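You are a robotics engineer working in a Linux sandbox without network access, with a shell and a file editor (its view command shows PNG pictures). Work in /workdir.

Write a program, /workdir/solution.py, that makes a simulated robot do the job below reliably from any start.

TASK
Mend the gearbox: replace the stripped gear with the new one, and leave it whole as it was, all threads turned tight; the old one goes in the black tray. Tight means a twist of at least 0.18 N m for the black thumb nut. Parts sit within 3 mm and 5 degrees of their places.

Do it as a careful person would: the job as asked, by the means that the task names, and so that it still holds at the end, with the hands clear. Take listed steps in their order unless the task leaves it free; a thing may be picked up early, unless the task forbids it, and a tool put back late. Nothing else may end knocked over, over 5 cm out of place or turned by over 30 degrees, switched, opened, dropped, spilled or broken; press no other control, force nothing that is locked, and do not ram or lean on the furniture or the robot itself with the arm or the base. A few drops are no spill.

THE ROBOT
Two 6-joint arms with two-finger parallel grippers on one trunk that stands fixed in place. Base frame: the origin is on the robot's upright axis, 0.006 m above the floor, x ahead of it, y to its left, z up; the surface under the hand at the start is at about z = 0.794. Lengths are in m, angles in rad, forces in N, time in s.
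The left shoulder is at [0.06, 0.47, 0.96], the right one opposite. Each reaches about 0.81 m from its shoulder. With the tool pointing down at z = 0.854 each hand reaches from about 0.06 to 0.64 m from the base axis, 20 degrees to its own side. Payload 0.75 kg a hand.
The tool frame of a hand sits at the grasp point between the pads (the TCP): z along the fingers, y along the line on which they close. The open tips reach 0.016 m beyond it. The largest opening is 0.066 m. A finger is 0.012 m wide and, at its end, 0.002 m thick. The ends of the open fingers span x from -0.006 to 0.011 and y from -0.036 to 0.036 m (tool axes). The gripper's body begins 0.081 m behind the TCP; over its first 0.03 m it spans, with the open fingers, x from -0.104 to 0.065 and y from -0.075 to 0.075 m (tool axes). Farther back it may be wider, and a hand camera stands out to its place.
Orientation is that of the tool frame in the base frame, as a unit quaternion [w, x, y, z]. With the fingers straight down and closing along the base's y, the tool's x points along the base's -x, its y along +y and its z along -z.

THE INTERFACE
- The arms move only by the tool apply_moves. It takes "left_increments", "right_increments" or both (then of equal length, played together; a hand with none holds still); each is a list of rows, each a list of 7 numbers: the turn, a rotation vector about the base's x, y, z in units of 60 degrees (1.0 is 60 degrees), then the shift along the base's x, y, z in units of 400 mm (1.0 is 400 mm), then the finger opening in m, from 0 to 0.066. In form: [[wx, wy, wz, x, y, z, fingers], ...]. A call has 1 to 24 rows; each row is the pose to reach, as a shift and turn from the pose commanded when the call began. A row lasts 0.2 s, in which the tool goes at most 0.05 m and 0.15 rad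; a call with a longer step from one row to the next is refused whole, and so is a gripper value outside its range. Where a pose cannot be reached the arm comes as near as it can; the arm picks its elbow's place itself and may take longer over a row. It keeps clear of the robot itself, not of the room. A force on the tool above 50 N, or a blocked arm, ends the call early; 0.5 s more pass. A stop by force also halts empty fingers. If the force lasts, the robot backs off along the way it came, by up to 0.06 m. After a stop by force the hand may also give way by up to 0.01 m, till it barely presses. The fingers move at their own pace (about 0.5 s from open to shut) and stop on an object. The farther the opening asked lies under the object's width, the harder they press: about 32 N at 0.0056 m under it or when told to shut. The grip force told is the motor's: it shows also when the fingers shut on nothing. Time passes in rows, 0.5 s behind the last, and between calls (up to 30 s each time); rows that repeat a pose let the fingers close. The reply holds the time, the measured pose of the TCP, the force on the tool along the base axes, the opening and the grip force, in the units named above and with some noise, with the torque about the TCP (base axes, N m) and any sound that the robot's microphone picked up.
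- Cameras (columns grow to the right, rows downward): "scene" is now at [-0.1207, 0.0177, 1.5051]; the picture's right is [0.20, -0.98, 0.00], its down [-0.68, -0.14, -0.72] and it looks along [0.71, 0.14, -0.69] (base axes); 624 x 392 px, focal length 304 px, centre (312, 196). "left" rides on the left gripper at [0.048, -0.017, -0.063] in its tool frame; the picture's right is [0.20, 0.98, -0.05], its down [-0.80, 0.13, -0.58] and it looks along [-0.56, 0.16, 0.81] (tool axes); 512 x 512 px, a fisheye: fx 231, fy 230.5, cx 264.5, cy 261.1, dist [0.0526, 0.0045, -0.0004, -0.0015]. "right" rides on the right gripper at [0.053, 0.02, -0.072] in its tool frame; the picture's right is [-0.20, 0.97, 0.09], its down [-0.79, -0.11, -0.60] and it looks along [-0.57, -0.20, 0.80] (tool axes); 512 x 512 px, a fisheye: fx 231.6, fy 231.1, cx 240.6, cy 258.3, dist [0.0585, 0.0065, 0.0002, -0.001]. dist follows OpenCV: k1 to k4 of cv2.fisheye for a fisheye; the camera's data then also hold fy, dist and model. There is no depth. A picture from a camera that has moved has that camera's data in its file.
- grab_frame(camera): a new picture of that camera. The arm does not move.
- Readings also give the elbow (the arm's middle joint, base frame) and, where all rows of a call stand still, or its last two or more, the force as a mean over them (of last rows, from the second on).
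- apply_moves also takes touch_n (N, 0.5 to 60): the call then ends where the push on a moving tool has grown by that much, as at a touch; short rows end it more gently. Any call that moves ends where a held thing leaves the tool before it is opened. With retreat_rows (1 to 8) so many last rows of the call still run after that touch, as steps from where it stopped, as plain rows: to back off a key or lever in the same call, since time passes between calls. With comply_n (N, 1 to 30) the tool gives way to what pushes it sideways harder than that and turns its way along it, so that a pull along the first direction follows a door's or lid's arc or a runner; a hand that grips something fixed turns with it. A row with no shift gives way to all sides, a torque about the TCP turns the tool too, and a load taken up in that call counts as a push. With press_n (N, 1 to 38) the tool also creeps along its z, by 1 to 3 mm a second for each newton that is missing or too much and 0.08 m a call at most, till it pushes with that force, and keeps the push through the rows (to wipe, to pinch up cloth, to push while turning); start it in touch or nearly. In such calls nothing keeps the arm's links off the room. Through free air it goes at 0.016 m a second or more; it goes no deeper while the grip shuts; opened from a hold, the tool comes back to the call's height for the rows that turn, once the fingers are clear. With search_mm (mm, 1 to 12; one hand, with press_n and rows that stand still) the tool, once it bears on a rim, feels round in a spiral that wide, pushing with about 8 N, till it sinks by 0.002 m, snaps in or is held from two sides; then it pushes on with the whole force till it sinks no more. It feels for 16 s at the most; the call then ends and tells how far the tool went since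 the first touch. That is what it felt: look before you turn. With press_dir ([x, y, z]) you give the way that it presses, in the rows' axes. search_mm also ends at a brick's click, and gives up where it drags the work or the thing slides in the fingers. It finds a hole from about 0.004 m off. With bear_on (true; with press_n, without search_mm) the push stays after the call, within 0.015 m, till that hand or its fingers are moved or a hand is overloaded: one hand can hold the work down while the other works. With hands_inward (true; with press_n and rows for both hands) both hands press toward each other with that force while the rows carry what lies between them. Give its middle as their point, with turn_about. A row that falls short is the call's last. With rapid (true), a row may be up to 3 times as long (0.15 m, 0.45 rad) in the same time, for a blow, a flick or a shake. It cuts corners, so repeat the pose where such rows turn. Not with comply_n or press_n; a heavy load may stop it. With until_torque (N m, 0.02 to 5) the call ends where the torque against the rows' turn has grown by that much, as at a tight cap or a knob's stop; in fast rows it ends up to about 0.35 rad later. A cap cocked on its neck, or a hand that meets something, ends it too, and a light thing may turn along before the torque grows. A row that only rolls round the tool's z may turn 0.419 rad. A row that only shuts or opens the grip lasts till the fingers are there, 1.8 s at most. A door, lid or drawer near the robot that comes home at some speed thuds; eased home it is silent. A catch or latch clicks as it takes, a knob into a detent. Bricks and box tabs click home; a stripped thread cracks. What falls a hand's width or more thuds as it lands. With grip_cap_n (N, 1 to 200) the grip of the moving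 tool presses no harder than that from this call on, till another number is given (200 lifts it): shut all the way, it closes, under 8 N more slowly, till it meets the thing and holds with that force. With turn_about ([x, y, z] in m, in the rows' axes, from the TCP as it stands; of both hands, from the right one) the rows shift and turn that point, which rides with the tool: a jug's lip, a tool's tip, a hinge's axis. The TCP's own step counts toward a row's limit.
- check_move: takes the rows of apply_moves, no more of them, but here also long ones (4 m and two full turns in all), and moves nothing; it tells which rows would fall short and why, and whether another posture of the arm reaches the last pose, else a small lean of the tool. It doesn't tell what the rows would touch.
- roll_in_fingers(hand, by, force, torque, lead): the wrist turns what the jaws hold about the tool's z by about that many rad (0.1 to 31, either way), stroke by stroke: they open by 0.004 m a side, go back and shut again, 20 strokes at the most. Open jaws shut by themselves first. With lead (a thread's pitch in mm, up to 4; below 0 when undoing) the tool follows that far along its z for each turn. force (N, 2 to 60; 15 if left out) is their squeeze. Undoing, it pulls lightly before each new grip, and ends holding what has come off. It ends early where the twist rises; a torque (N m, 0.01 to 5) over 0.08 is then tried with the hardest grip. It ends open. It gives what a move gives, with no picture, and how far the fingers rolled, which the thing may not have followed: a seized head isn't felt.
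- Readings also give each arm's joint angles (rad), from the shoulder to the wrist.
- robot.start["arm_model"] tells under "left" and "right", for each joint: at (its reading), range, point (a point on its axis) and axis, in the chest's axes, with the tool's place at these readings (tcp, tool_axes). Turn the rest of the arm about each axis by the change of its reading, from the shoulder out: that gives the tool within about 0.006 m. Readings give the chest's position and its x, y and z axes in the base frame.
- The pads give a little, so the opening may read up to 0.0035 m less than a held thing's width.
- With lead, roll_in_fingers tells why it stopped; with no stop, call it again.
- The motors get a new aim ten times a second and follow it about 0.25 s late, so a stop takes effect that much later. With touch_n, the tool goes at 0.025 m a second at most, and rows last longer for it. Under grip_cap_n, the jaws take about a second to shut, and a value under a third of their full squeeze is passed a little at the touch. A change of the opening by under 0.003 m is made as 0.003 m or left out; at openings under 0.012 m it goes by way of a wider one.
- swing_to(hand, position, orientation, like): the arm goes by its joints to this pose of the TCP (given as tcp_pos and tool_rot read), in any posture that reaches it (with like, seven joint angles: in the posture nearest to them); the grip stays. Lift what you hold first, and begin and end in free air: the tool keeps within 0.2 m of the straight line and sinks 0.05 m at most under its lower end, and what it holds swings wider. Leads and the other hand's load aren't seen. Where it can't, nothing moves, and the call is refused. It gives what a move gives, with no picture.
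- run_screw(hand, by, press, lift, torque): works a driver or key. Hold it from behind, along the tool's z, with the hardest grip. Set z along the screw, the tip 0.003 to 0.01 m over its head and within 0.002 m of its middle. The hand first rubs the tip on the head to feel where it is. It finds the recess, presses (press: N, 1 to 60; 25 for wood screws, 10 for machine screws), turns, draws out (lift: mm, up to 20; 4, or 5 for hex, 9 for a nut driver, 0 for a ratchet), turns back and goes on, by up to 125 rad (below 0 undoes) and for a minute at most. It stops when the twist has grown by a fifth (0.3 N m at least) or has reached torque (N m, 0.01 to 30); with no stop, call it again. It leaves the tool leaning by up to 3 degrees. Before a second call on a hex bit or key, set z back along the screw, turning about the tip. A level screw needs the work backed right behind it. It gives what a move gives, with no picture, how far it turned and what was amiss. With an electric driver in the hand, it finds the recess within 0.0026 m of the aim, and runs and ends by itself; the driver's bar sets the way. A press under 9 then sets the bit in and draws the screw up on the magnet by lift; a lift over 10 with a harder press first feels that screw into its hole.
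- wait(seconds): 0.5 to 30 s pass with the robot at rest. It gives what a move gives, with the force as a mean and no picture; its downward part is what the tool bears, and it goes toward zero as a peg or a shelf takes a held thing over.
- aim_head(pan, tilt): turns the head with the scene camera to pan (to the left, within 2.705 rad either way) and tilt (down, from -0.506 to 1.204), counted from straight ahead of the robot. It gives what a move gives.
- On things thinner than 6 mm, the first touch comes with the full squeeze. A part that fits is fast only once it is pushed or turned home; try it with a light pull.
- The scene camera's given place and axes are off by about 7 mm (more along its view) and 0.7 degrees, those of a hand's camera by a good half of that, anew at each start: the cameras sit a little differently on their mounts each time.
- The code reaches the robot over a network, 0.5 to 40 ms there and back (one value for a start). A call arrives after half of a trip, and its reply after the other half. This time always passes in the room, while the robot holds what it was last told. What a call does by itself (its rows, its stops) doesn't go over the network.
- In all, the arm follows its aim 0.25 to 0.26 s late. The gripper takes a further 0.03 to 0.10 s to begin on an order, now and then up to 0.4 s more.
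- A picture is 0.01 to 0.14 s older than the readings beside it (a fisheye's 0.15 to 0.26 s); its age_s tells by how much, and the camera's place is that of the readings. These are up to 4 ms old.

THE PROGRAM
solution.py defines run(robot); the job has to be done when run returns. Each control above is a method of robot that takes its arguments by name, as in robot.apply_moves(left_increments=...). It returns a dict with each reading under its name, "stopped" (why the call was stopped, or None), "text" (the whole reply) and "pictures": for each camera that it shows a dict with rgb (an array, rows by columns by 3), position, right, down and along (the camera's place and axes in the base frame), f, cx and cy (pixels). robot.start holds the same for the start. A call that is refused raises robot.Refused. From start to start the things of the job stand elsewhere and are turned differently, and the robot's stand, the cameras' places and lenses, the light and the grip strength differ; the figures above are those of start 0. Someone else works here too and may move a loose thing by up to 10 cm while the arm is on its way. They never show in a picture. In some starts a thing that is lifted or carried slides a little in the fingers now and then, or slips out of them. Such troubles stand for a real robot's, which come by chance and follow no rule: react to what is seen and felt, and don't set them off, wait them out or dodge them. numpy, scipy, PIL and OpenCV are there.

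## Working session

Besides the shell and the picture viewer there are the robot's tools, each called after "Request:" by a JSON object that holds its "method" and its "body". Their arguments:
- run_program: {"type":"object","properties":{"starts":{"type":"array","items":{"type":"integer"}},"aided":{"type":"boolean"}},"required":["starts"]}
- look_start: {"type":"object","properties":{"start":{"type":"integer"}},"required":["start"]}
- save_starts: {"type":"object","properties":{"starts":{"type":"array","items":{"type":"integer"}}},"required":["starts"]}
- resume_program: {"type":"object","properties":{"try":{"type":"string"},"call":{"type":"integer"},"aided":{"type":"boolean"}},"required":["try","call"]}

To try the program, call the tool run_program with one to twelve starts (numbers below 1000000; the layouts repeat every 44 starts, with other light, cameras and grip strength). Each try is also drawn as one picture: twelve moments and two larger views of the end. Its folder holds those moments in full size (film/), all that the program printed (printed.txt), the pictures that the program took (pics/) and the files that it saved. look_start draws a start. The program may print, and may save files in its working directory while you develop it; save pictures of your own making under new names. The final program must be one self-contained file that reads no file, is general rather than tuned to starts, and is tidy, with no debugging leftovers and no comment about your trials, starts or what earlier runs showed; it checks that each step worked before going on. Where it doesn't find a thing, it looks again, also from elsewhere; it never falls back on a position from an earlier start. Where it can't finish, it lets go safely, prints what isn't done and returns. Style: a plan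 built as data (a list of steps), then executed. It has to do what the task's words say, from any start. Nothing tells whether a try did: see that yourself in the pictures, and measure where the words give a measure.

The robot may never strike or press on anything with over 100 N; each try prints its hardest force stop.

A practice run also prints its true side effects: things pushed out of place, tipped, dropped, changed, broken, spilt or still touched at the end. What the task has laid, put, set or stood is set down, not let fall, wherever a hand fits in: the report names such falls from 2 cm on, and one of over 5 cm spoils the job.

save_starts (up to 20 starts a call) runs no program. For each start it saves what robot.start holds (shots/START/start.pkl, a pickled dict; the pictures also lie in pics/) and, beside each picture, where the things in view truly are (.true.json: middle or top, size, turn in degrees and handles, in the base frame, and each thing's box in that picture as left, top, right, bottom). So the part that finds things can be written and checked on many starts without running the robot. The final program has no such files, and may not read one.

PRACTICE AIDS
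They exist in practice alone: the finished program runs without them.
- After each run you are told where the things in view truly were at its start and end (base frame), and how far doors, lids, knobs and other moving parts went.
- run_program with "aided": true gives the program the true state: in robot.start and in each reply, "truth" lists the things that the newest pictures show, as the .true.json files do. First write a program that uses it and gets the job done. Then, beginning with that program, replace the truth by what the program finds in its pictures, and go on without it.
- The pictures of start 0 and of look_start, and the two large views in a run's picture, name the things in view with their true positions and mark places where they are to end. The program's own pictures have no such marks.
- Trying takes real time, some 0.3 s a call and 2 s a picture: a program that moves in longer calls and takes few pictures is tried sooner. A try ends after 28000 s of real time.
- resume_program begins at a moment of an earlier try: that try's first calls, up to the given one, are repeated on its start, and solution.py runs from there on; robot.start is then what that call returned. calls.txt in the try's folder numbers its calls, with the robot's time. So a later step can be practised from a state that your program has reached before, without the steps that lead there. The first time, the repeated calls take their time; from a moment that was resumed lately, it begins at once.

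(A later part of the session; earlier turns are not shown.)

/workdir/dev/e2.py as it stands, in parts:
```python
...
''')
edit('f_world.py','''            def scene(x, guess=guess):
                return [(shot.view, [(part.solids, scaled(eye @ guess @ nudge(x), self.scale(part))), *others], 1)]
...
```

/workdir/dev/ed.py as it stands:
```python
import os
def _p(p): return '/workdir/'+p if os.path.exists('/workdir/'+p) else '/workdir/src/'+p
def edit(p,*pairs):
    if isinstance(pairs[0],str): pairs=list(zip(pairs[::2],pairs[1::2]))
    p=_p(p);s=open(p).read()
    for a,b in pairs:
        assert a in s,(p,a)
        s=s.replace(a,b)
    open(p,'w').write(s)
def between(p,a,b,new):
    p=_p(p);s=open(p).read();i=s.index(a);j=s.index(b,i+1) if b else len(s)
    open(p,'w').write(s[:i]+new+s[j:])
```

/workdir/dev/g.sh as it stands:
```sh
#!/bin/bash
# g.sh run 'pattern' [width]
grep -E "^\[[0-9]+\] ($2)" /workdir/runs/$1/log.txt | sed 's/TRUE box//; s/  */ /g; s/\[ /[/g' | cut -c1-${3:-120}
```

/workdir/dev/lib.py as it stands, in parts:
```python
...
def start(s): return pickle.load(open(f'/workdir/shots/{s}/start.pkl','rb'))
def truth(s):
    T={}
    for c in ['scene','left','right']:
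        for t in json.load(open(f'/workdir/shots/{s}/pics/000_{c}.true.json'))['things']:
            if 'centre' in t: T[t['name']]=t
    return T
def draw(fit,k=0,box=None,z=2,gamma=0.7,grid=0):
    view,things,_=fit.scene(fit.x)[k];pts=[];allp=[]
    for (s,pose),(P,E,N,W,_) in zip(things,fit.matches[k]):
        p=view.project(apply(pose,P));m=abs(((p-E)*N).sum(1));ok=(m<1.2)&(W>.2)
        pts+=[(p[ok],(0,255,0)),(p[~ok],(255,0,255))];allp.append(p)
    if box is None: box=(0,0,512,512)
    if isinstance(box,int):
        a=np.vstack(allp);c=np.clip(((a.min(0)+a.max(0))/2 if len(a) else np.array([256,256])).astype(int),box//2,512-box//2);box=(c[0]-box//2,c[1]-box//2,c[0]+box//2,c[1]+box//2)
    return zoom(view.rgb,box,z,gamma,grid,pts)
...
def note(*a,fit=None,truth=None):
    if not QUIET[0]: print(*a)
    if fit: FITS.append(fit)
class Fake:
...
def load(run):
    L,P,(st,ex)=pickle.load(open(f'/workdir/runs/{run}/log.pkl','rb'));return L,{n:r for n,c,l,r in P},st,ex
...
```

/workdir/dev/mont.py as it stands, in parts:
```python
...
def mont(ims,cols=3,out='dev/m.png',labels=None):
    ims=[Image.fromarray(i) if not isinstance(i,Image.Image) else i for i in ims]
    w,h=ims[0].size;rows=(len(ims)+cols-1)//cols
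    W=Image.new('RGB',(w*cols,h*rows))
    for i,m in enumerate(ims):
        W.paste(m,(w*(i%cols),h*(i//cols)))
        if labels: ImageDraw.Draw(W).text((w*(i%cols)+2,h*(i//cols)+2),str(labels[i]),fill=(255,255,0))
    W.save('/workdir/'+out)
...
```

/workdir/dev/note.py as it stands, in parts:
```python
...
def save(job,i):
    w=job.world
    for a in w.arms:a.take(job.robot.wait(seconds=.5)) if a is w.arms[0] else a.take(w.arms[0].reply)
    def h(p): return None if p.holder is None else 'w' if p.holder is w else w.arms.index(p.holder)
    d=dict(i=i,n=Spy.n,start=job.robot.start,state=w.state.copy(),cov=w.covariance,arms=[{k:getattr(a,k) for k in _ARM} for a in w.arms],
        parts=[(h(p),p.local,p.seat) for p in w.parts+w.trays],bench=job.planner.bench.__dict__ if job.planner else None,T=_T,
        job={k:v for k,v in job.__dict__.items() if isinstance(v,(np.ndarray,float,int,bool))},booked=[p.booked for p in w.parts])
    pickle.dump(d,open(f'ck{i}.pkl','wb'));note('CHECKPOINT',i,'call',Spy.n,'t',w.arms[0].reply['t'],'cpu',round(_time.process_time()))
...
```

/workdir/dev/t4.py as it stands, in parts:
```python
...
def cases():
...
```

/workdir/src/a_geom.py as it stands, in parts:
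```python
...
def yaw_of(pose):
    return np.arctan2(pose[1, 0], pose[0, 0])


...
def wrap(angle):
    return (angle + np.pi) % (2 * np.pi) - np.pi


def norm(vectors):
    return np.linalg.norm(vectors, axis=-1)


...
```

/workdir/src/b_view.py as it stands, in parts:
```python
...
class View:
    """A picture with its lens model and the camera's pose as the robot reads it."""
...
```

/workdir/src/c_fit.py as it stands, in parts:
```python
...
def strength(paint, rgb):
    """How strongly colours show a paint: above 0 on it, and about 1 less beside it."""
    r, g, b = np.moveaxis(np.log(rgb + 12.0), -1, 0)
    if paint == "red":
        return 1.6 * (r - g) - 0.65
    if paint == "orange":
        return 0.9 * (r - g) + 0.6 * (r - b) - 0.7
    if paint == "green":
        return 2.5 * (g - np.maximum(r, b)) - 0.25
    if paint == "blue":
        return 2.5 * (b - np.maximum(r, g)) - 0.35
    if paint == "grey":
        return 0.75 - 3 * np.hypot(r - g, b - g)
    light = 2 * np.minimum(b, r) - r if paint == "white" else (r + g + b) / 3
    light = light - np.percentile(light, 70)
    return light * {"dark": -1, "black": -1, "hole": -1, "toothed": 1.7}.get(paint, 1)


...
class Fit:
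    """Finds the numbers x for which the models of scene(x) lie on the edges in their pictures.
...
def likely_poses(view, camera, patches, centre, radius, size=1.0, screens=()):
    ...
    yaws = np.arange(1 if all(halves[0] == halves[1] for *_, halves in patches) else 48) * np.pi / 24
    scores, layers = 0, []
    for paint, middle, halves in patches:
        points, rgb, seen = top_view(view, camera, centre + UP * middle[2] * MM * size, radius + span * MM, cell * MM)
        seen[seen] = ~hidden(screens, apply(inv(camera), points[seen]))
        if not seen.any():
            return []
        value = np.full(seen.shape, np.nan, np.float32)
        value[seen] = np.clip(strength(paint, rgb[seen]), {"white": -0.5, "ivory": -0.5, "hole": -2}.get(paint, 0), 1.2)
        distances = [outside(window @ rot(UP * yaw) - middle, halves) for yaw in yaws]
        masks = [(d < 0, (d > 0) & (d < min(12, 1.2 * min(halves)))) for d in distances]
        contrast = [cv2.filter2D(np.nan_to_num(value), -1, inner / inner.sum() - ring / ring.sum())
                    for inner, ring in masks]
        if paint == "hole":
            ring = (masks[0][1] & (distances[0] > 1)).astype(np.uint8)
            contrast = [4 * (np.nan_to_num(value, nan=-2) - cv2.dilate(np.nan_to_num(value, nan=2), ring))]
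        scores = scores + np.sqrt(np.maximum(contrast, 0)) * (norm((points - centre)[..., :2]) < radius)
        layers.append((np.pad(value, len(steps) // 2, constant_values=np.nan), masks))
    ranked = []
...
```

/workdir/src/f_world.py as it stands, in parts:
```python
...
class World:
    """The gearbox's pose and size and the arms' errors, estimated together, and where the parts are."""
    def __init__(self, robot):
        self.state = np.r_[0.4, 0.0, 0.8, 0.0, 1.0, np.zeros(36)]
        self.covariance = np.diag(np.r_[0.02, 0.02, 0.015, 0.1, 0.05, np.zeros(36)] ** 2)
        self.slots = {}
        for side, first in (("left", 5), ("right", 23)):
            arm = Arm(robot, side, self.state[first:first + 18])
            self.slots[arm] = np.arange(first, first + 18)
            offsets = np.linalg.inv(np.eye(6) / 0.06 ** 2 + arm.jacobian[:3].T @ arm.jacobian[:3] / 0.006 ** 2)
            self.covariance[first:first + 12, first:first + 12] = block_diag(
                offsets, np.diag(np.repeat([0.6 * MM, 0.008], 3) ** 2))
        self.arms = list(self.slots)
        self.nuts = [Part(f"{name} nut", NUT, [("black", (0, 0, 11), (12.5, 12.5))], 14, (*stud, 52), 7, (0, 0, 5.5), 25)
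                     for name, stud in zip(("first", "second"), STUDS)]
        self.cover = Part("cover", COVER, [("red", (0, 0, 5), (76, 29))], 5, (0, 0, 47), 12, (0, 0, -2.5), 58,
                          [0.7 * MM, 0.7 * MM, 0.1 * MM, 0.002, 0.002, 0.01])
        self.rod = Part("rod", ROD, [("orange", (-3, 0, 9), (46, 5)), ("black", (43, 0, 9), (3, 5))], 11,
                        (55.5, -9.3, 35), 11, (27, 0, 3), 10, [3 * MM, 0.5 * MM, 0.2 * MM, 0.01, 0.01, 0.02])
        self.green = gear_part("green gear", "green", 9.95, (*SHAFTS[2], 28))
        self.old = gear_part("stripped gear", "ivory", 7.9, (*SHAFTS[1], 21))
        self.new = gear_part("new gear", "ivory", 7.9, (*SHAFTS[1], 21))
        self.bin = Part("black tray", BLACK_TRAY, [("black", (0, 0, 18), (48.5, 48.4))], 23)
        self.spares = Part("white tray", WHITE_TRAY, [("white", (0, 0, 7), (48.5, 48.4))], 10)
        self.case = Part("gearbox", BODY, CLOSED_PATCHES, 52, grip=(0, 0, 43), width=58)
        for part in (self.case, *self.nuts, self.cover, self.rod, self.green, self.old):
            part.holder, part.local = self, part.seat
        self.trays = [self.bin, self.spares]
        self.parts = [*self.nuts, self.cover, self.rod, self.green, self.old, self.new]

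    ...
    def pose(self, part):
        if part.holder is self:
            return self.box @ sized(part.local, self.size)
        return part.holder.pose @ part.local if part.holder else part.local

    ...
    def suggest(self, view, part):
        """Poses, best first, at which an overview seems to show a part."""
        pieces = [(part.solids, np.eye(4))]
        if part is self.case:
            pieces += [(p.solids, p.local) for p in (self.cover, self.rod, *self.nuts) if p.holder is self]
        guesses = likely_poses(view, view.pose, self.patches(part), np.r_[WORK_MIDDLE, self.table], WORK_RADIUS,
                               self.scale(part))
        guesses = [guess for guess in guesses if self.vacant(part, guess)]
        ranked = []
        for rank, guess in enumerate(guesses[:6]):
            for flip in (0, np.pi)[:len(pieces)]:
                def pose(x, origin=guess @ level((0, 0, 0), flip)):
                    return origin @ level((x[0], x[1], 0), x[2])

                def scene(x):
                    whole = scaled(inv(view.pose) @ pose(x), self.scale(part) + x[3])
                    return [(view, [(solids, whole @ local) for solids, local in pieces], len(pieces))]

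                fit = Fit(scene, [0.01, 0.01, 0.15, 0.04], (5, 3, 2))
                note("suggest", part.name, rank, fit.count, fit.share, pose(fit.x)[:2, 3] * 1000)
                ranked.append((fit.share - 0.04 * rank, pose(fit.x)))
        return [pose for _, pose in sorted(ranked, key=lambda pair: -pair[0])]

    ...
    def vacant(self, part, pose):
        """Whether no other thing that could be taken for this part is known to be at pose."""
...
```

```bash
cd /workdir/dev && cat mont.py && cat > ov.py <<'EOF'
from t4 import *
from PIL import Image
C=[(r,s,p) for r,s,p in cases() if s in (133,134,135,136)]
ims=[np.array(Image.fromarray(p['rgb']).resize((936,588))) for r,s,p in C]
Image.fromarray(np.vstack([np.hstack(ims[:2]),np.hstack(ims[2:])])).save('m.png')
EOF
python3 ov.py
```

```text
import sys,glob
from PIL import Image,ImageDraw
def mont(ims,cols=3,out='dev/m.png',labels=None):
    ims=[Image.fromarray(i) if not isinstance(i,Image.Image) else i for i in ims]
    w,h=ims[0].size;rows=(len(ims)+cols-1)//cols
    W=Image.new('RGB',(w*cols,h*rows))
    for i,m in enumerate(ims):
        W.paste(m,(w*(i%cols),h*(i//cols)))
        if labels: ImageDraw.Draw(W).text((w*(i%cols)+2,h*(i//cols)+2),str(labels[i]),fill=(255,255,0))
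    W.save('/workdir/'+out)
import numpy as np,cv2
def zoom(rgb,box,k=4,gamma=0.6,grid=20,pts=None):
    x0,y0,x1,y1=box
    im=(255*(rgb[y0:y1,x0:x1]/255)**gamma).astype('uint8')
    im=cv2.resize(im,None,fx=k,fy=k,interpolation=cv2.INTER_CUBIC)
    if grid:
        for x in range((x0//grid+1)*grid,x1,grid):
            X=int((x-x0+.5)*k);cv2.line(im,(X,0),(X,6),(255,255,0));cv2.putText(im,str(x),(X-10,18),0,0.35,(255,255,0))
            for y in range((y0//grid+1)*grid,y1,grid): cv2.circle(im,(X,int((y-y0+.5)*k)),1,(0,255,255),-1)
        for y in range((y0//grid+1)*grid,y1,grid):
            Y=int((y-y0+.5)*k);cv2.line(im,(0,Y),(6,Y),(255,255,0));cv2.putText(im,str(y),(8,Y+4),0,0.35,(255,255,0))
    for P,c in pts or []:
        for p in P:
            if np.all(np.isfinite(p)): cv2.circle(im,(int((p[0]-x0+.5)*k*8-4),int((p[1]-y0+.5)*k*8-4)),7,c,-1,cv2.LINE_AA,3)
    return im
```

View /workdir/dev/m.png

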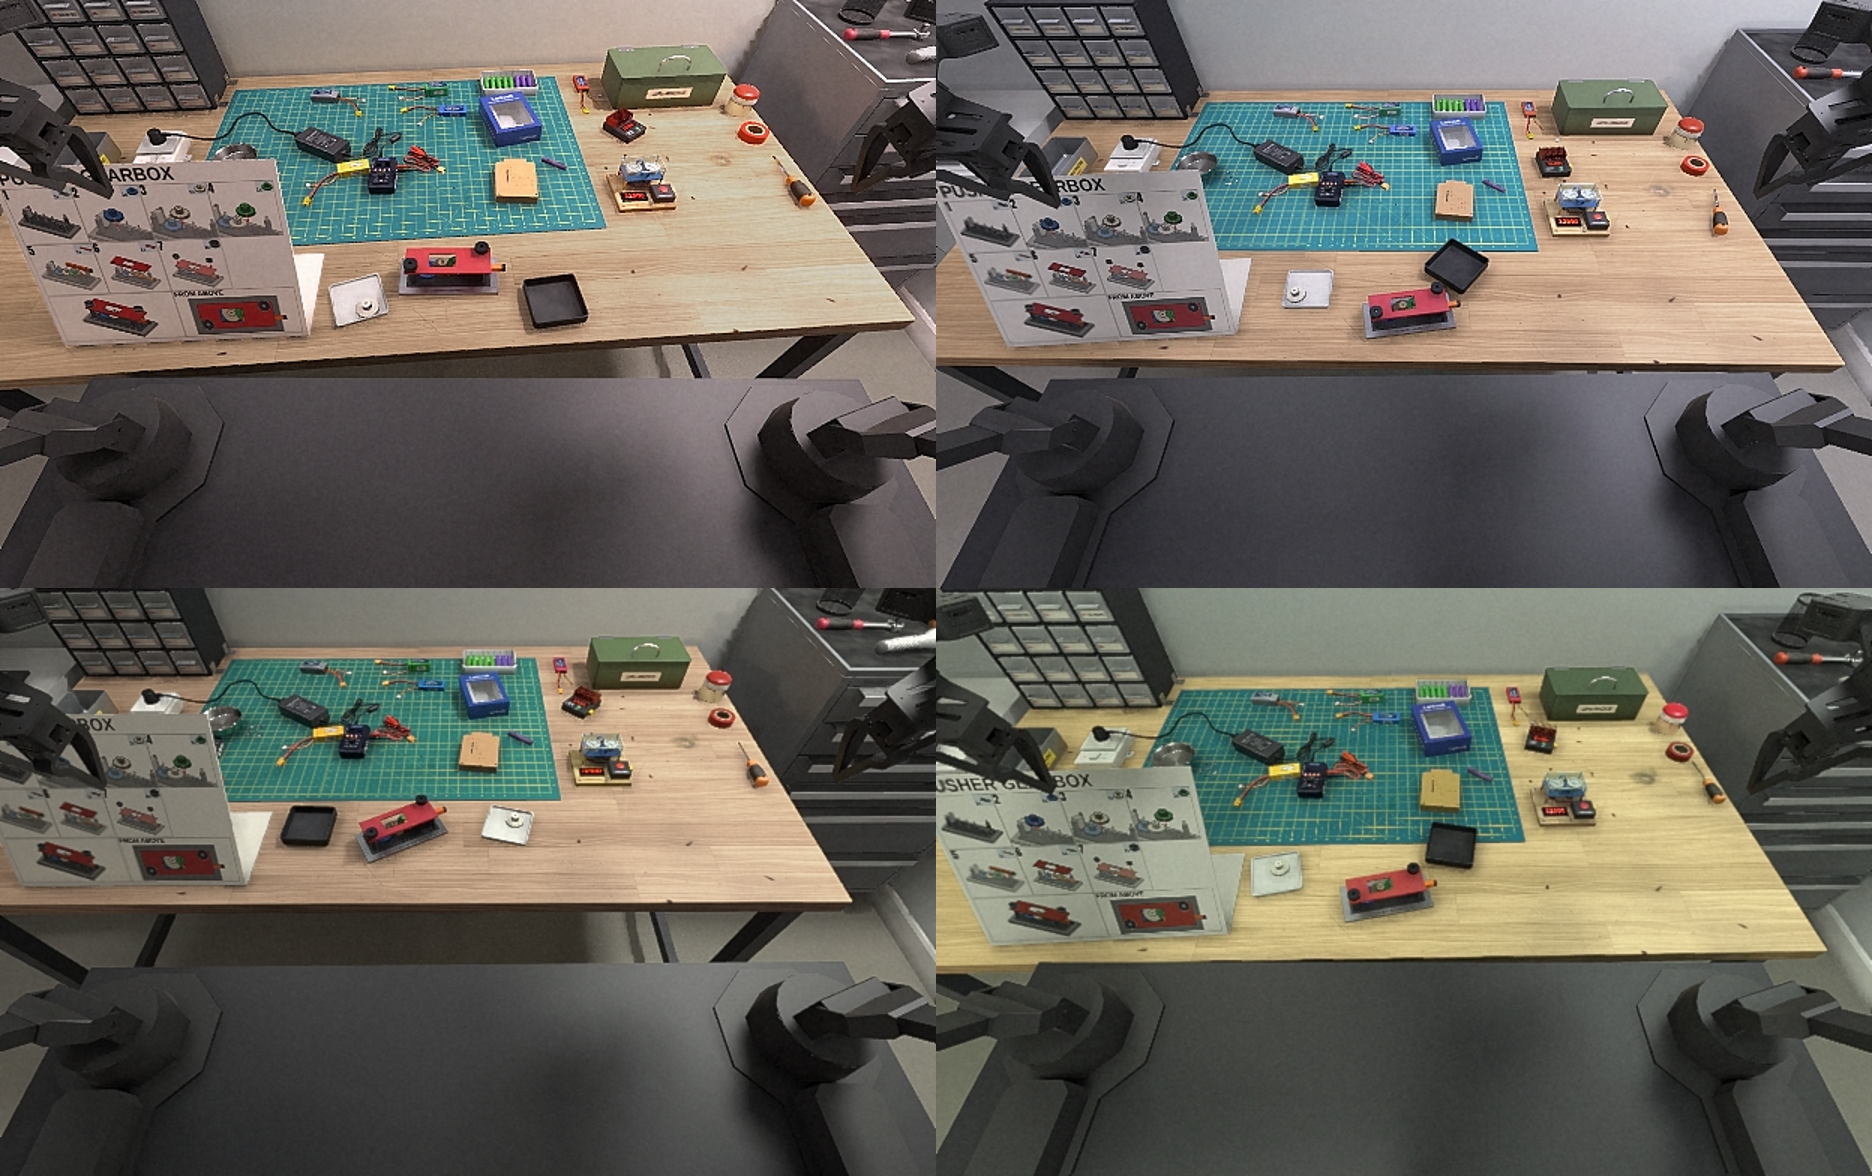

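```bash
cd /workdir/dev && export OMP_NUM_THREADS=1 && ./g.sh 023_start133 suggest; ./g.sh 023_start134 suggest | head -24; python3 - <<'EOF'
from lib import *
D=[]
for s in range(44):
    T=truth(s);g=np.array(T['gearbox']['centre'][:2])
    D.append([norm(g-T[n]['centre'][:2]) for n in('white spares tray','black tray')])
print(np.min(D,0),np.max(D,0))
EOF
```

```text
[4] suggest gearbox 0 238 0.6 [400.7 40.8]
[4] suggest gearbox 0 236 0.74 [401.1 37.4]
[4] suggest gearbox 1 219 0.44 [485.6 -46.9]
[4] suggest gearbox 1 233 0.42 [482.4 -44.3]
[4] suggest gearbox 2 222 0.26 [528.2 395.8]
[4] suggest gearbox 2 210 0.29 [531.5 396.4]
[4] suggest gearbox 3 222 0.31 [649.6 376.7]
[4] suggest gearbox 3 224 0.33 [647.9 379.1]
[4] suggest gearbox 4 222 0.22 [201. -288.5]
[4] suggest gearbox 4 228 0.21 [203.7 -287.4]
[4] suggest gearbox 5 223 0.22 [283.8 -143.5]
[4] suggest gearbox 5 225 0.2 [280.1 -141.6]
[4] suggest black tray 0 26 0.5 [301.7 370.9]
[4] suggest black tray 1 22 0.73 [632. -386.2]
[4] suggest black tray 2 22 0.68 [677.3 187.6]
[4] suggest black tray 3 22 0.55 [848.6 -71.1]
[4] suggest black tray 4 18 0.45 [761.2 321.4]
[4] suggest black tray 5 32 0.25 [214.8 -183. ]
[4] suggest white tray 0 26 0.77 [349.2 204.7]
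[4] suggest white tray 1 26 0.54 [404.9 333.2]
[4] suggest white tray 2 22 0.68 [876.6 -115. ]
[4] suggest white tray 3 26 0.38 [367. 332.2]
[4] suggest white tray 4 26 0.58 [332.2 253.4]
[4] suggest white tray 5 22 0.55 [580.5 417.5]
[53] suggest black tray 0 26 0.5 [300.4 370.9]
[53] suggest black tray 1 22 0.73 [630.1 -385. ]
[53] suggest black tray 2 22 0.64 [675.3 187.5]
[53] suggest black tray 3 22 0.41 [770.3 331.2]
[53] suggest black tray 4 22 0.59 [846.5 -70.7]
[53] suggest black tray 5 32 0.22 [215.9 -186.6]
[4] suggest gearbox 0 224 0.69 [310. -7.3]
[4] suggest gearbox 0 233 0.56 [309.3 -3.9]
[4] suggest gearbox 1 221 0.29 [524.9 444.5]
[4] suggest gearbox 1 210 0.28 [527.9 448.6]
[4] suggest gearbox 2 235 0.22 [177.7 -287.5]
[4] suggest gearbox 2 225 0.2 [176. -287.2]
[4] suggest gearbox 3 207 0.33 [463. -126.1]
[4] suggest gearbox 3 216 0.33 [461.2 -127.8]
[4] suggest gearbox 4 215 0.38 [604.5 -351.2]
[4] suggest gearbox 4 219 0.38 [600.3 -355.7]
[4] suggest gearbox 5 212 0.46 [688.2 100.5]
[4] suggest gearbox 5 198 0.46 [692. 101.5]
[4] suggest black tray 0 26 0.77 [568.6 -397.2]
[4] suggest black tray 1 26 0.54 [299.6 408.1]
[4] suggest black tray 2 22 0.55 [662.1 171.5]
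[4] suggest black tray 3 18 0.2 [754. 299.2]
[4] suggest black tray 4 22 0.5 [759.6 -142.2]
[4] suggest black tray 5 28 1.0 [429.6 -108.2]
[4] suggest white tray 0 26 0.73 [378.3 193. ]
[4] suggest white tray 1 18 0.85 [883.8 -142. ]
[4] suggest white tray 2 26 0.5 [402.5 370. ]
[4] suggest white tray 3 26 0.27 [329.1 329.8]
[4] suggest white tray 4 22 0.5 [675.2 -395.7]
[4] suggest white tray 5 26 0.5 [424.4 192.4]
[0.15 0.16] [0.3  0.26]
```

```bash
cd /workdir/dev && export OMP_NUM_THREADS=1 && cat > mkov.py <<'EOF'
from t4 import *
C=list({s:(r,s,p) for r,s,p in cases()}.values())+[('s',s,start(s)['pictures']['scene']) for s in range(46)]
pickle.dump(C,open('ov.pkl','wb'));print(len(C))
EOF
python3 mkov.py
cat > t6.py <<'EOF'
"""rank and margin of the true tray among the overview suggestions"""
from lib import *
import lib,time
from multiprocessing import Pool
C=pickle.load(open('ov.pkl','rb'))
def one(c):
    run,s,pic=c
    T=truth(s%44);w=World(Fake(start(s%44)));v=View(pic);o=[];bad=0;off=0
    for p,n in((w.case,'gearbox'),(w.spares,'white spares tray'),(w.bin,'black tray')):
        L=[];lib.note=lambda *a,**k:L.append(a)
        G=w.suggest(v,p);e=[norm(g[:2,3]-T[n]['centre'][:2]-off) for g in G];i=int(np.argmin(e)) if e else -1
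        if p is w.case:w.state[:4]=*G[0][:3,3],yaw_of(G[0]);off=G[0][:2,3]-T[n]['centre'][:2];dy=round(np.degrees(wrap(yaw_of(G[0])-np.radians(T[n]['yaw']))));bad|=abs(dy)>6
        else:p.local=G[0]
        tr=[(a[2],round(a[4],2),round(a[6],2)) for a in L if norm(a[5]/1e3-T[n]['centre'][:2]-off)<.03]
        fa=[round(a[6],2) for a in L if norm(a[5]/1e3-T[n]['centre'][:2]-off)>.03]
        t=max(tr,key=lambda t:t[2],default=(-1,0,-9));m=t[2]-max(fa,default=0)
        o+=[(t[0],t[1],round(m,2),round(e[0]*1e3))];bad|=e[0]>(.05 if p is w.case else .025) or m<.15
    return run,s,o,bad
if __name__=='__main__':
    R=Pool(2).map(one,C)
    for r in R:
        if r[3]:print(r[0],r[1],np.array(r[2]).tolist())
    A=np.array([r[2] for r in R]);print('rank0',(A[:,:,0]==0).mean(0),'max',A[:,:,0].max(0),'share p5',np.percentile(A[:,:,1],5,0),'margin p5',np.percentile(A[:,:,2],5,0),'min',A[:,:,2].min(0))
EOF
python3 - <<'EOF'
from ed import *
edit('f_world.py','''                note("suggest", part.name, rank, fit.count, fit.share, pose(fit.x)[:2, 3] * 1000)
                ranked.append((fit.share - 0.04 * rank, pose(fit.x)))''','''                ranked.append((fit.share - 0.04 * rank, pose(fit.x)))
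                note("suggest", part.name, rank, fit.count, fit.share, pose(fit.x)[:2, 3] * 1000, ranked[-1][0])''')
EOF
time python3 t6.py
```

```text
65
016_start21 21 [[0.0, 0.77, 0.44, 25.0], [0.0, 0.77, 0.01, 9.0], [0.0, 1.0, 0.26, 6.0]]
022_start4 4 [[0.0, 0.79, 0.47, 12.0], [0.0, 0.81, 0.05, 8.0], [5.0, 0.96, 0.3, 2.0]]
022_start6 6 [[0.0, 0.48, 0.08, 14.0], [0.0, 0.77, 0.08, 22.0], [4.0, 1.0, 0.07, 18.0]]
022_start7 7 [[0.0, 0.53, 0.3, 7.0], [0.0, 0.77, 0.25, 19.0], [0.0, 1.0, 0.49, 13.0]]
023_start133 133 [[0.0, 0.74, 0.34, 9.0], [0.0, 0.77, 0.17, 3.0], [-1.0, 0.0, -9.69, 372.0]]
023_start134 134 [[0.0, 0.69, 0.43, 9.0], [0.0, 0.73, -0.08, 608.0], [5.0, 1.0, 0.03, 2.0]]
023_start136 136 [[0.0, 0.45, 0.19, 14.0], [0.0, 0.77, 0.06, 13.0], [0.0, 1.0, 0.39, 10.0]]
023_start137 137 [[0.0, 0.44, 0.11, 6.0], [0.0, 0.77, 0.2, 28.0], [0.0, 1.0, 0.58, 22.0]]
023_start138 138 [[0.0, 0.47, 0.12, 13.0], [0.0, 0.77, 0.12, 23.0], [4.0, 1.0, 0.23, 14.0]]
s 1 [[0.0, 0.71, 0.48, 21.0], [0.0, 0.88, 0.24, 4.0], [-1.0, 0.0, -9.68, 341.0]]
s 2 [[0.0, 0.69, 0.4, 11.0], [0.0, 0.62, -0.11, 415.0], [4.0, 1.0, 0.19, 1.0]]
s 4 [[0.0, 0.52, 0.21, 21.0], [0.0, 0.81, 0.0, 626.0], [5.0, 0.96, 0.14, 7.0]]
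s 5 [[0.0, 0.72, 0.41, 8.0], [0.0, 0.77, 0.4, 5.0], [3.0, 0.73, 0.15, 2.0]]
s 6 [[0.0, 0.47, 0.15, 15.0], [0.0, 0.77, 0.08, 24.0], [-1.0, 0.0, -9.65, 173.0]]
s 7 [[0.0, 0.52, 0.19, 6.0], [0.0, 0.86, 0.33, 14.0], [2.0, 0.88, 0.33, 13.0]]
s 9 [[0.0, 0.81, 0.55, 8.0], [0.0, 0.73, 0.0, 6.0], [1.0, 1.0, 0.57, 1.0]]
s 12 [[0.0, 0.46, 0.16, 42.0], [0.0, 0.77, 0.28, 19.0], [0.0, 1.0, 0.43, 17.0]]
s 14 [[0.0, 0.82, 0.44, 14.0], [0.0, 0.85, 0.1, 4.0], [1.0, 1.0, 0.22, 3.0]]
s 15 [[0.0, 0.41, 0.09, 28.0], [0.0, 0.81, 0.3, 21.0], [2.0, 1.0, 0.37, 15.0]]
s 16 [[0.0, 0.4, 0.12, 17.0], [0.0, 1.0, 0.44, 22.0], [0.0, 1.0, 0.31, 25.0]]
s 18 [[0.0, 0.75, 0.42, 25.0], [0.0, 0.77, 0.11, 6.0], [0.0, 0.96, 0.42, 6.0]]
s 26 [[0.0, 0.74, 0.42, 8.0], [0.0, 0.77, 0.04, 8.0], [-1.0, 0.0, -9.46, 303.0]]
s 30 [[0.0, 0.76, 0.46, 2.0], [0.0, 0.77, 0.07, 7.0], [1.0, 1.0, 0.4, 3.0]]
s 33 [[0.0, 0.69, 0.36, 6.0], [0.0, 0.81, 0.35, 7.0], [3.0, 0.43, -0.33, 222.0]]
s 34 [[0.0, 0.43, 0.2, 2.0], [0.0, 0.69, 0.23, 18.0], [1.0, 1.0, 0.54, 20.0]]
s 36 [[0.0, 0.75, 0.4, 21.0], [0.0, 0.81, -0.11, 470.0], [-1.0, 0.0, -9.55, 309.0]]
s 38 [[0.0, 0.41, 0.15, 28.0], [0.0, 0.77, 0.06, 20.0], [4.0, 1.0, 0.11, 16.0]]
s 41 [[0.0, 0.47, 0.11, 28.0], [0.0, 0.92, 0.41, 18.0], [0.0, 1.0, 0.63, 21.0]]
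s 43 [[1.0, 0.43, 0.12, 18.0], [0.0, 0.77, 0.24, 20.0], [0.0, 1.0, 0.4, 13.0]]
s 45 [[0.0, 0.77, 0.42, 11.0], [0.0, 1.0, 0.16, 2.0], [-1.0, 0.0, -9.56, 320.0]]
rank0 [0.98 1.   0.42] max [1. 0. 5.] share p5 [0.43 0.7  0.  ] margin p5 [ 0.11  0.   -9.56] min [ 0.08 -0.11 -9.69]
real	1m25.551s
user	2m25.123s
sys	0m1.535s
```

```bash
cd /workdir/dev && export OMP_NUM_THREADS=1 && python3 - <<'EOF'
from ed import *
edit('c_fit.py','''        value[seen] = np.clip(strength(paint, rgb[seen]), {"white": -0.5, "ivory": -0.5, "hole": -2}.get(paint, 0), 1.2)
''','''        value[seen] = np.clip(strength(paint, rgb[seen]), {"white": -0.5, "ivory": -0.5, "hole": -2}.get(paint, 0), 1.2)
        wall = 10 * (paint == "charcoal")  # a tray's wall shows beside it
''','''(d > 0) & (d < min(12, 1.2 * min(halves))))''','''(d > wall) & (d < wall + min(12, 1.2 * min(halves))))''',
'''    light = 2 * np.minimum(b, r)''','''    if paint == "charcoal":
        return np.minimum(1.5 * strength("black", rgb), 1.2 + strength("grey", rgb))
    light = 2 * np.minimum(b, r)''')
edit('f_world.py','[("black", (0, 0, 18), (48.5, 48.4))]','[("charcoal", (0, 0, 18), (48.5, 48.4))]',
'''        guesses = [guess for guess in guesses if self.vacant(part, guess)]
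        ranked = []''','''        guesses = [guess for guess in guesses if self.vacant(part, guess)]
        ranked = []''',
'''                ranked.append((fit.share - 0.04 * rank, pose(fit.x)))''','''                remote = max(norm((guess - self.box)[:2, 3]) - 0.25, 0)
                ranked.append((fit.share - 0.04 * rank - remote, pose(fit.x)))''')
EOF
time python3 t6.py
```

```text
022_start6 6 [[0.0, 0.48, 0.19, 14.0], [0.0, 0.77, 0.12, 22.0], [0.0, 1.0, 0.4, 17.0]]
022_start7 7 [[0.0, 0.53, 0.3, 7.0], [0.0, 0.77, 0.42, 19.0], [0.0, 1.0, 0.47, 13.0]]
023_start136 136 [[0.0, 0.45, 0.26, 14.0], [0.0, 0.77, 0.37, 13.0], [0.0, 1.0, 0.48, 10.0]]
023_start137 137 [[0.0, 0.44, 0.17, 6.0], [0.0, 0.77, 0.26, 28.0], [0.0, 1.0, 0.65, 23.0]]
023_start138 138 [[0.0, 0.47, 0.23, 13.0], [0.0, 0.77, 0.12, 23.0], [0.0, 1.0, 0.47, 14.0]]
s 2 [[0.0, 0.69, 0.4, 11.0], [0.0, 0.62, -0.01, 415.0], [0.0, 1.0, 0.57, 1.0]]
s 5 [[0.0, 0.72, 0.45, 8.0], [0.0, 0.77, 0.42, 5.0], [0.0, 0.46, -0.05, 366.0]]
s 6 [[0.0, 0.47, 0.17, 15.0], [0.0, 0.77, 0.08, 24.0], [0.0, 1.0, 0.45, 18.0]]
s 7 [[0.0, 0.52, 0.19, 6.0], [0.0, 0.86, 0.5, 14.0], [0.0, 0.88, 0.38, 14.0]]
s 9 [[0.0, 0.81, 0.55, 8.0], [0.0, 0.73, 0.07, 6.0], [0.0, 1.0, 0.53, 1.0]]
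s 12 [[0.0, 0.46, 0.16, 42.0], [0.0, 0.77, 0.45, 19.0], [0.0, 1.0, 0.61, 17.0]]
s 15 [[0.0, 0.41, 0.09, 28.0], [0.0, 0.81, 0.41, 21.0], [0.0, 1.0, 0.44, 15.0]]
s 16 [[0.0, 0.4, 0.13, 17.0], [0.0, 1.0, 0.6, 22.0], [0.0, 1.0, 0.43, 25.0]]
s 26 [[0.0, 0.74, 0.42, 8.0], [0.0, 0.77, 0.13, 8.0], [1.0, 0.85, 0.15, 2.0]]
s 30 [[0.0, 0.76, 0.46, 2.0], [0.0, 0.77, 0.11, 7.0], [0.0, 1.0, 0.6, 3.0]]
s 34 [[0.0, 0.43, 0.2, 2.0], [0.0, 0.69, 0.32, 18.0], [0.0, 1.0, 0.43, 20.0]]
s 36 [[0.0, 0.75, 0.4, 21.0], [0.0, 0.81, -0.11, 470.0], [-1.0, 0.0, -9.54, 511.0]]
s 38 [[0.0, 0.41, 0.15, 28.0], [0.0, 0.77, 0.33, 20.0], [0.0, 1.0, 0.6, 16.0]]
s 41 [[0.0, 0.47, 0.19, 28.0], [0.0, 0.92, 0.65, 18.0], [0.0, 1.0, 0.77, 21.0]]
s 43 [[1.0, 0.43, 0.12, 18.0], [0.0, 0.77, 0.35, 20.0], [0.0, 1.0, 0.49, 13.0]]
rank0 [0.98 1.   0.95] max [1. 0. 1.] share p5 [0.43 0.7  0.86] margin p5 [0.15 0.09 0.33] min [ 0.09 -0.11 -9.54]
real	1m26.812s
user	2m24.926s
sys	0m1.493s
```

```bash
cd /workdir/dev && export OMP_NUM_THREADS=1 && cat > v6.py <<'EOF'
from t6 import *
ims=[];lab=[]
for key in sys.argv[1:]:
    k,name=key.split(':')
    run,s,pic=[c for c in C if (c[0]=='s')==(k[0]=='s') and c[1]==int(k.lstrip('s'))][0]
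    T=truth(s%44);w=World(Fake(start(s%44)));v=View(pic)
    for p in (w.case,w.spares,w.bin):
        L=[];Fs=[];F0=lib.Fit
        class F(F0):
            def __init__(s,*a,**k):super().__init__(*a,**k);Fs.append(s)
        lib.Fit=F;lib.note=lambda *a,**k:L.append(a)
        G=w.suggest(v,p);lib.Fit=F0
        if p.name.startswith(name):
            for i in np.argsort([-a[6] for a in L])[:2]:
                ims.append(draw(Fs[i],0,100,4));lab.append(f'{k} r{L[i][2]} {L[i][4]:.2f} {L[i][6]:.2f} {np.round(Fs[i].x,2)}')
        if p is w.case:w.state[:4]=*G[0][:3,3],yaw_of(G[0])
        else:p.local=G[0]
mont(ims,4,labels=lab)
EOF
python3 v6.py 136:gear 137:gear 6:white s2:white s36:white s9:white
```

```text
(no output)
```

View /workdir/dev/m.png

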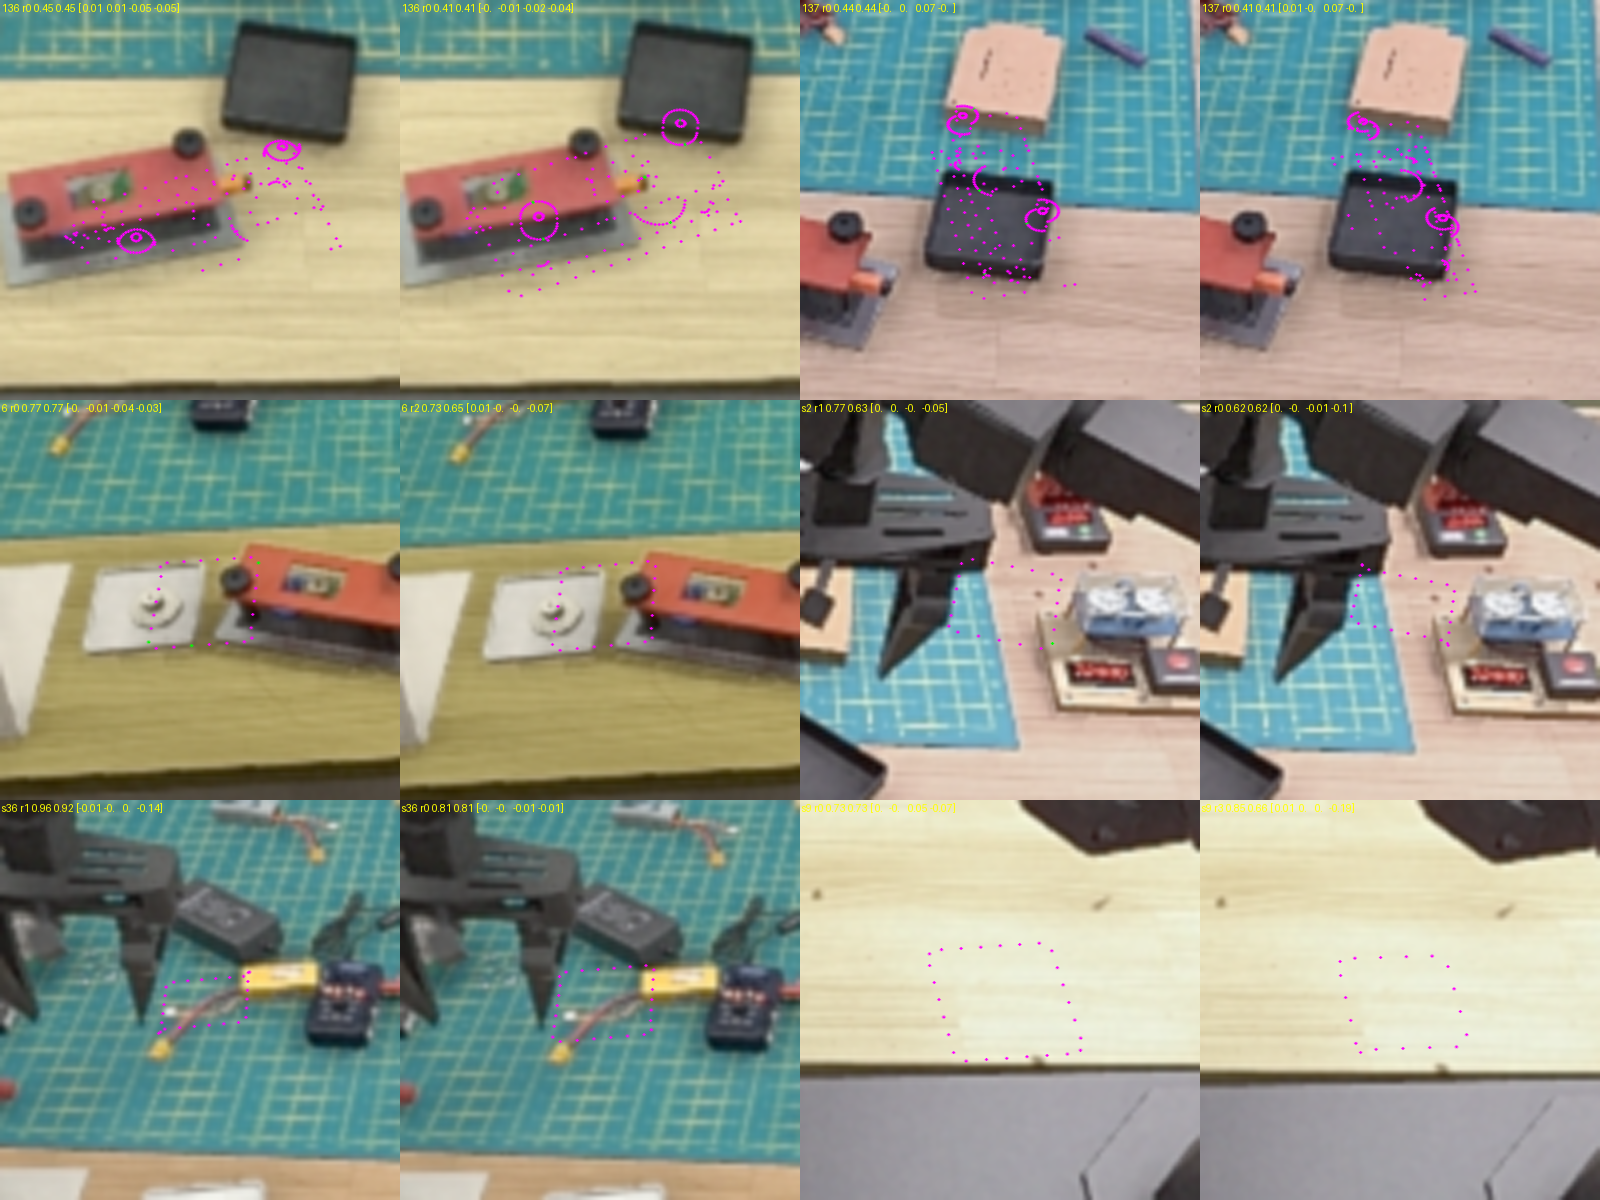

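```bash
cd /workdir/dev && export OMP_NUM_THREADS=1 && sed -i 's/Fs.append(s)/Fs.append(draw(s,0,100,4))/; s/ims.append(draw(Fs\[i\],0,100,4))/ims.append(Fs[i])/' v6.py && sed -i 's/box\/\/2,512-box\/\/2)/box\/\/2,np.array(view.rgb.shape[1::-1])-box\/\/2)/' lib.py && python3 v6.py 136:gear 137:gear 6:white s2:white s36:white s9:white
```

```text
Traceback (most recent call last):
  File "/workdir/dev/v6.py", line 15, in <module>
    ims.append(Fs[i]);lab.append(f'{k} r{L[i][2]} {L[i][4]:.2f} {L[i][6]:.2f} {np.round(Fs[i].x,2)}')
                                                                                        ^^^^^^^
AttributeError: 'numpy.ndarray' object has no attribute 'x'
```

View /workdir/dev/m.png

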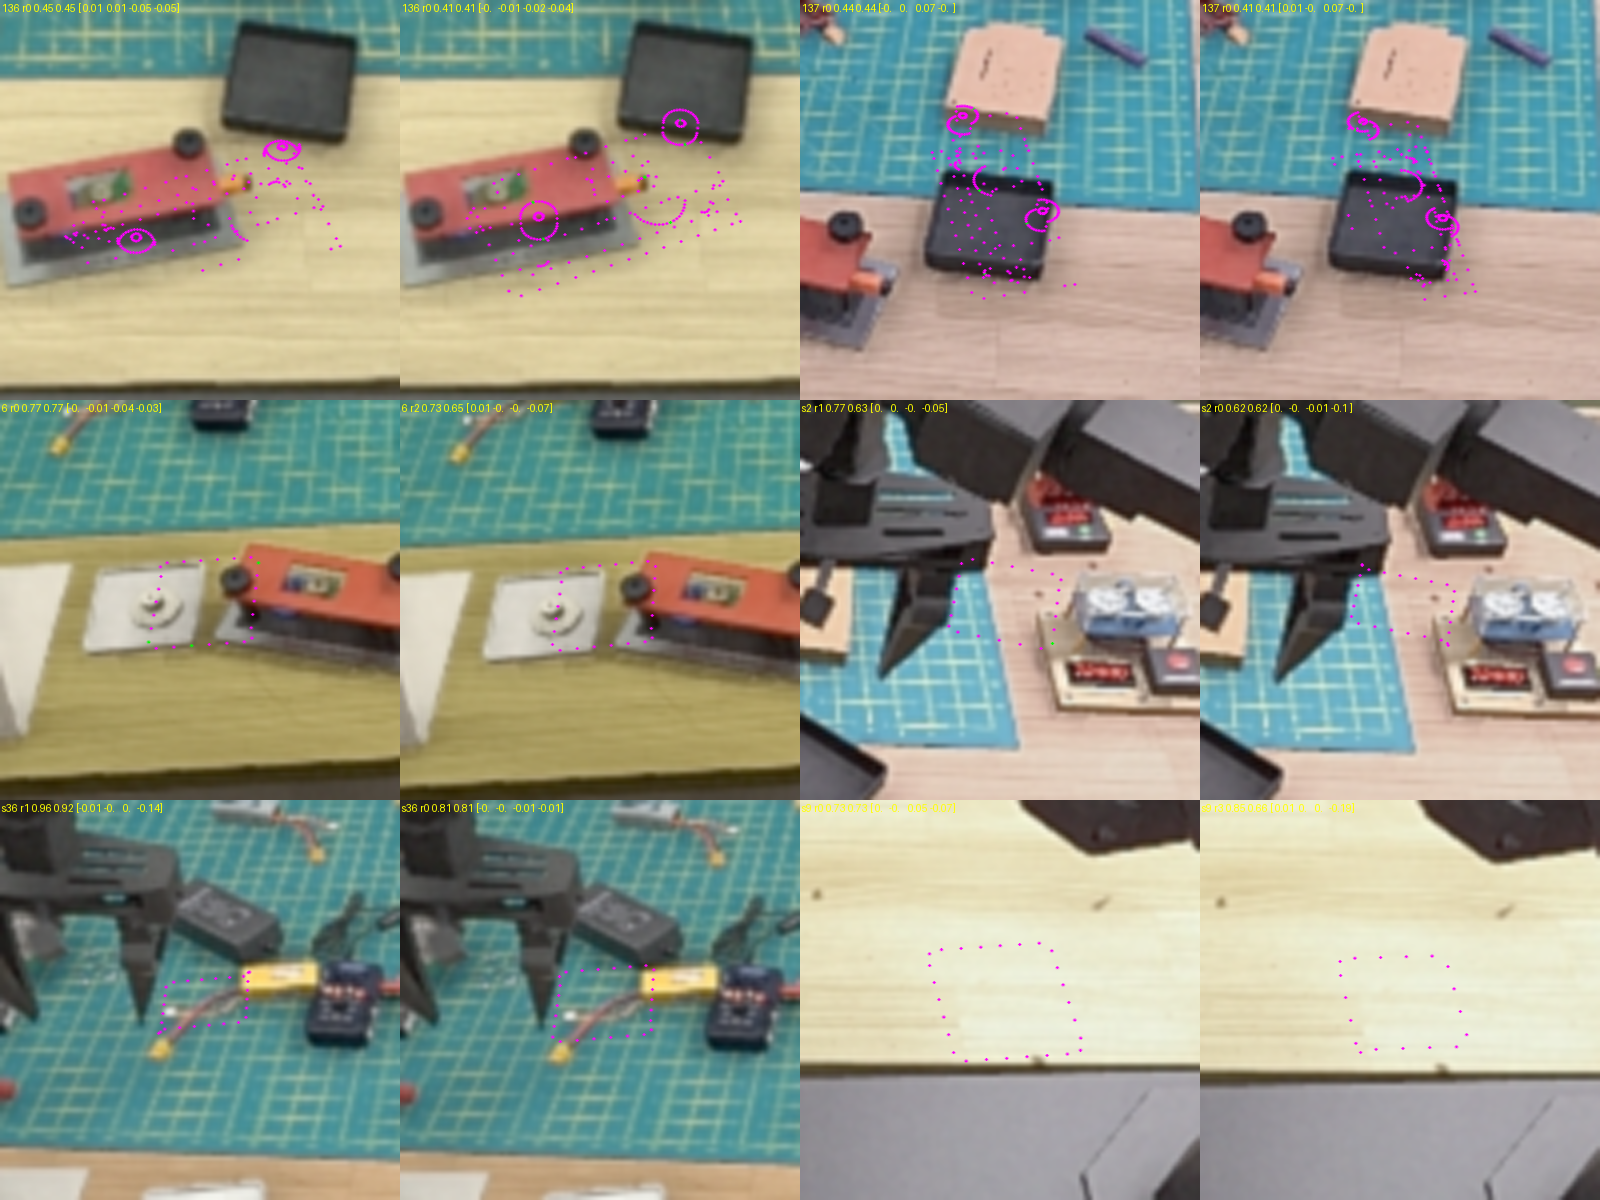

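```bash
cd /workdir/dev && export OMP_NUM_THREADS=1 && sed -i 's/ {np.round(Fs\[i\].x,2)}//; s/draw(s,0,100,4)/draw(s,0,90,3)/' v6.py && python3 v6.py 136:gear 137:gear 6:white s2:white s36:white s9:white && echo ok
```

```text
ok
```

View /workdir/dev/m.png

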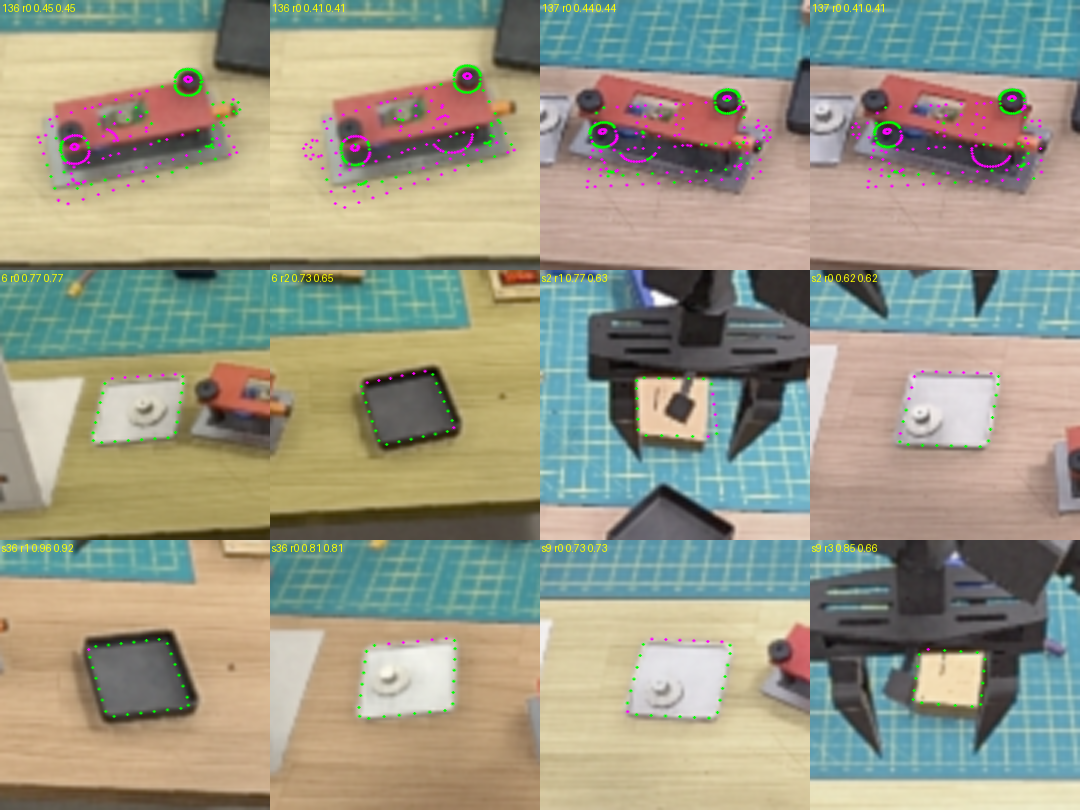

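```bash
cd /workdir/dev && export OMP_NUM_THREADS=1 && sed -i "s/(w.spares,'white spares tray'),(w.bin,'black tray'))/(w.bin,'black tray'),(w.spares,'white spares tray'))/" t6.py && sed -i 's/(w.case,w.spares,w.bin)/(w.case,w.bin,w.spares)/' v6.py && python3 - <<'EOF'
from ed import *
edit('f_world.py','(self.cover, self.rod, *self.nuts) if p.holder is self]','(self.cover, self.rod) if p.holder is self]',
'Fit(scene, [0.01, 0.01, 0.15, 0.04], (5, 3, 2))','Fit(scene, [0.01, 0.01, 0.15, 0.04], (9, 7, 5, 3, 2) if part is self.case else (5, 3, 2))',
'fit.share - 0.04 * rank - remote','fit.share - 0.15 * np.sqrt(rank) - remote')
EOF
time python3 t6.py
```

```text
022_start6 6 [[0.0, 0.61, 0.5, 2.0], [0.0, 1.0, 0.52, 3.0], [0.0, 0.77, 0.5, 6.0]]
s 1 [[0.0, 0.66, 0.55, 23.0], [0.0, 1.0, 0.44, 4.0], [0.0, 0.88, 0.63, 6.0]]
s 2 [[0.0, 0.71, 0.57, 11.0], [0.0, 1.0, 0.7, 1.0], [0.0, 0.62, 0.1, 3.0]]
s 5 [[0.0, 0.7, 0.6, 9.0], [0.0, 0.46, 0.09, 5.0], [0.0, 0.77, 0.55, 5.0]]
s 26 [[0.0, 0.75, 0.62, 8.0], [1.0, 0.85, 0.04, 2.0], [0.0, 0.77, 0.24, 8.0]]
rank0 [0.98 0.97 1.  ] max [1. 1. 0.] share p5 [0.66 0.88 0.7 ] margin p5 [0.49 0.44 0.26] min [0.39 0.04 0.1 ]
real	1m19.970s
user	2m15.631s
sys	0m1.435s
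```

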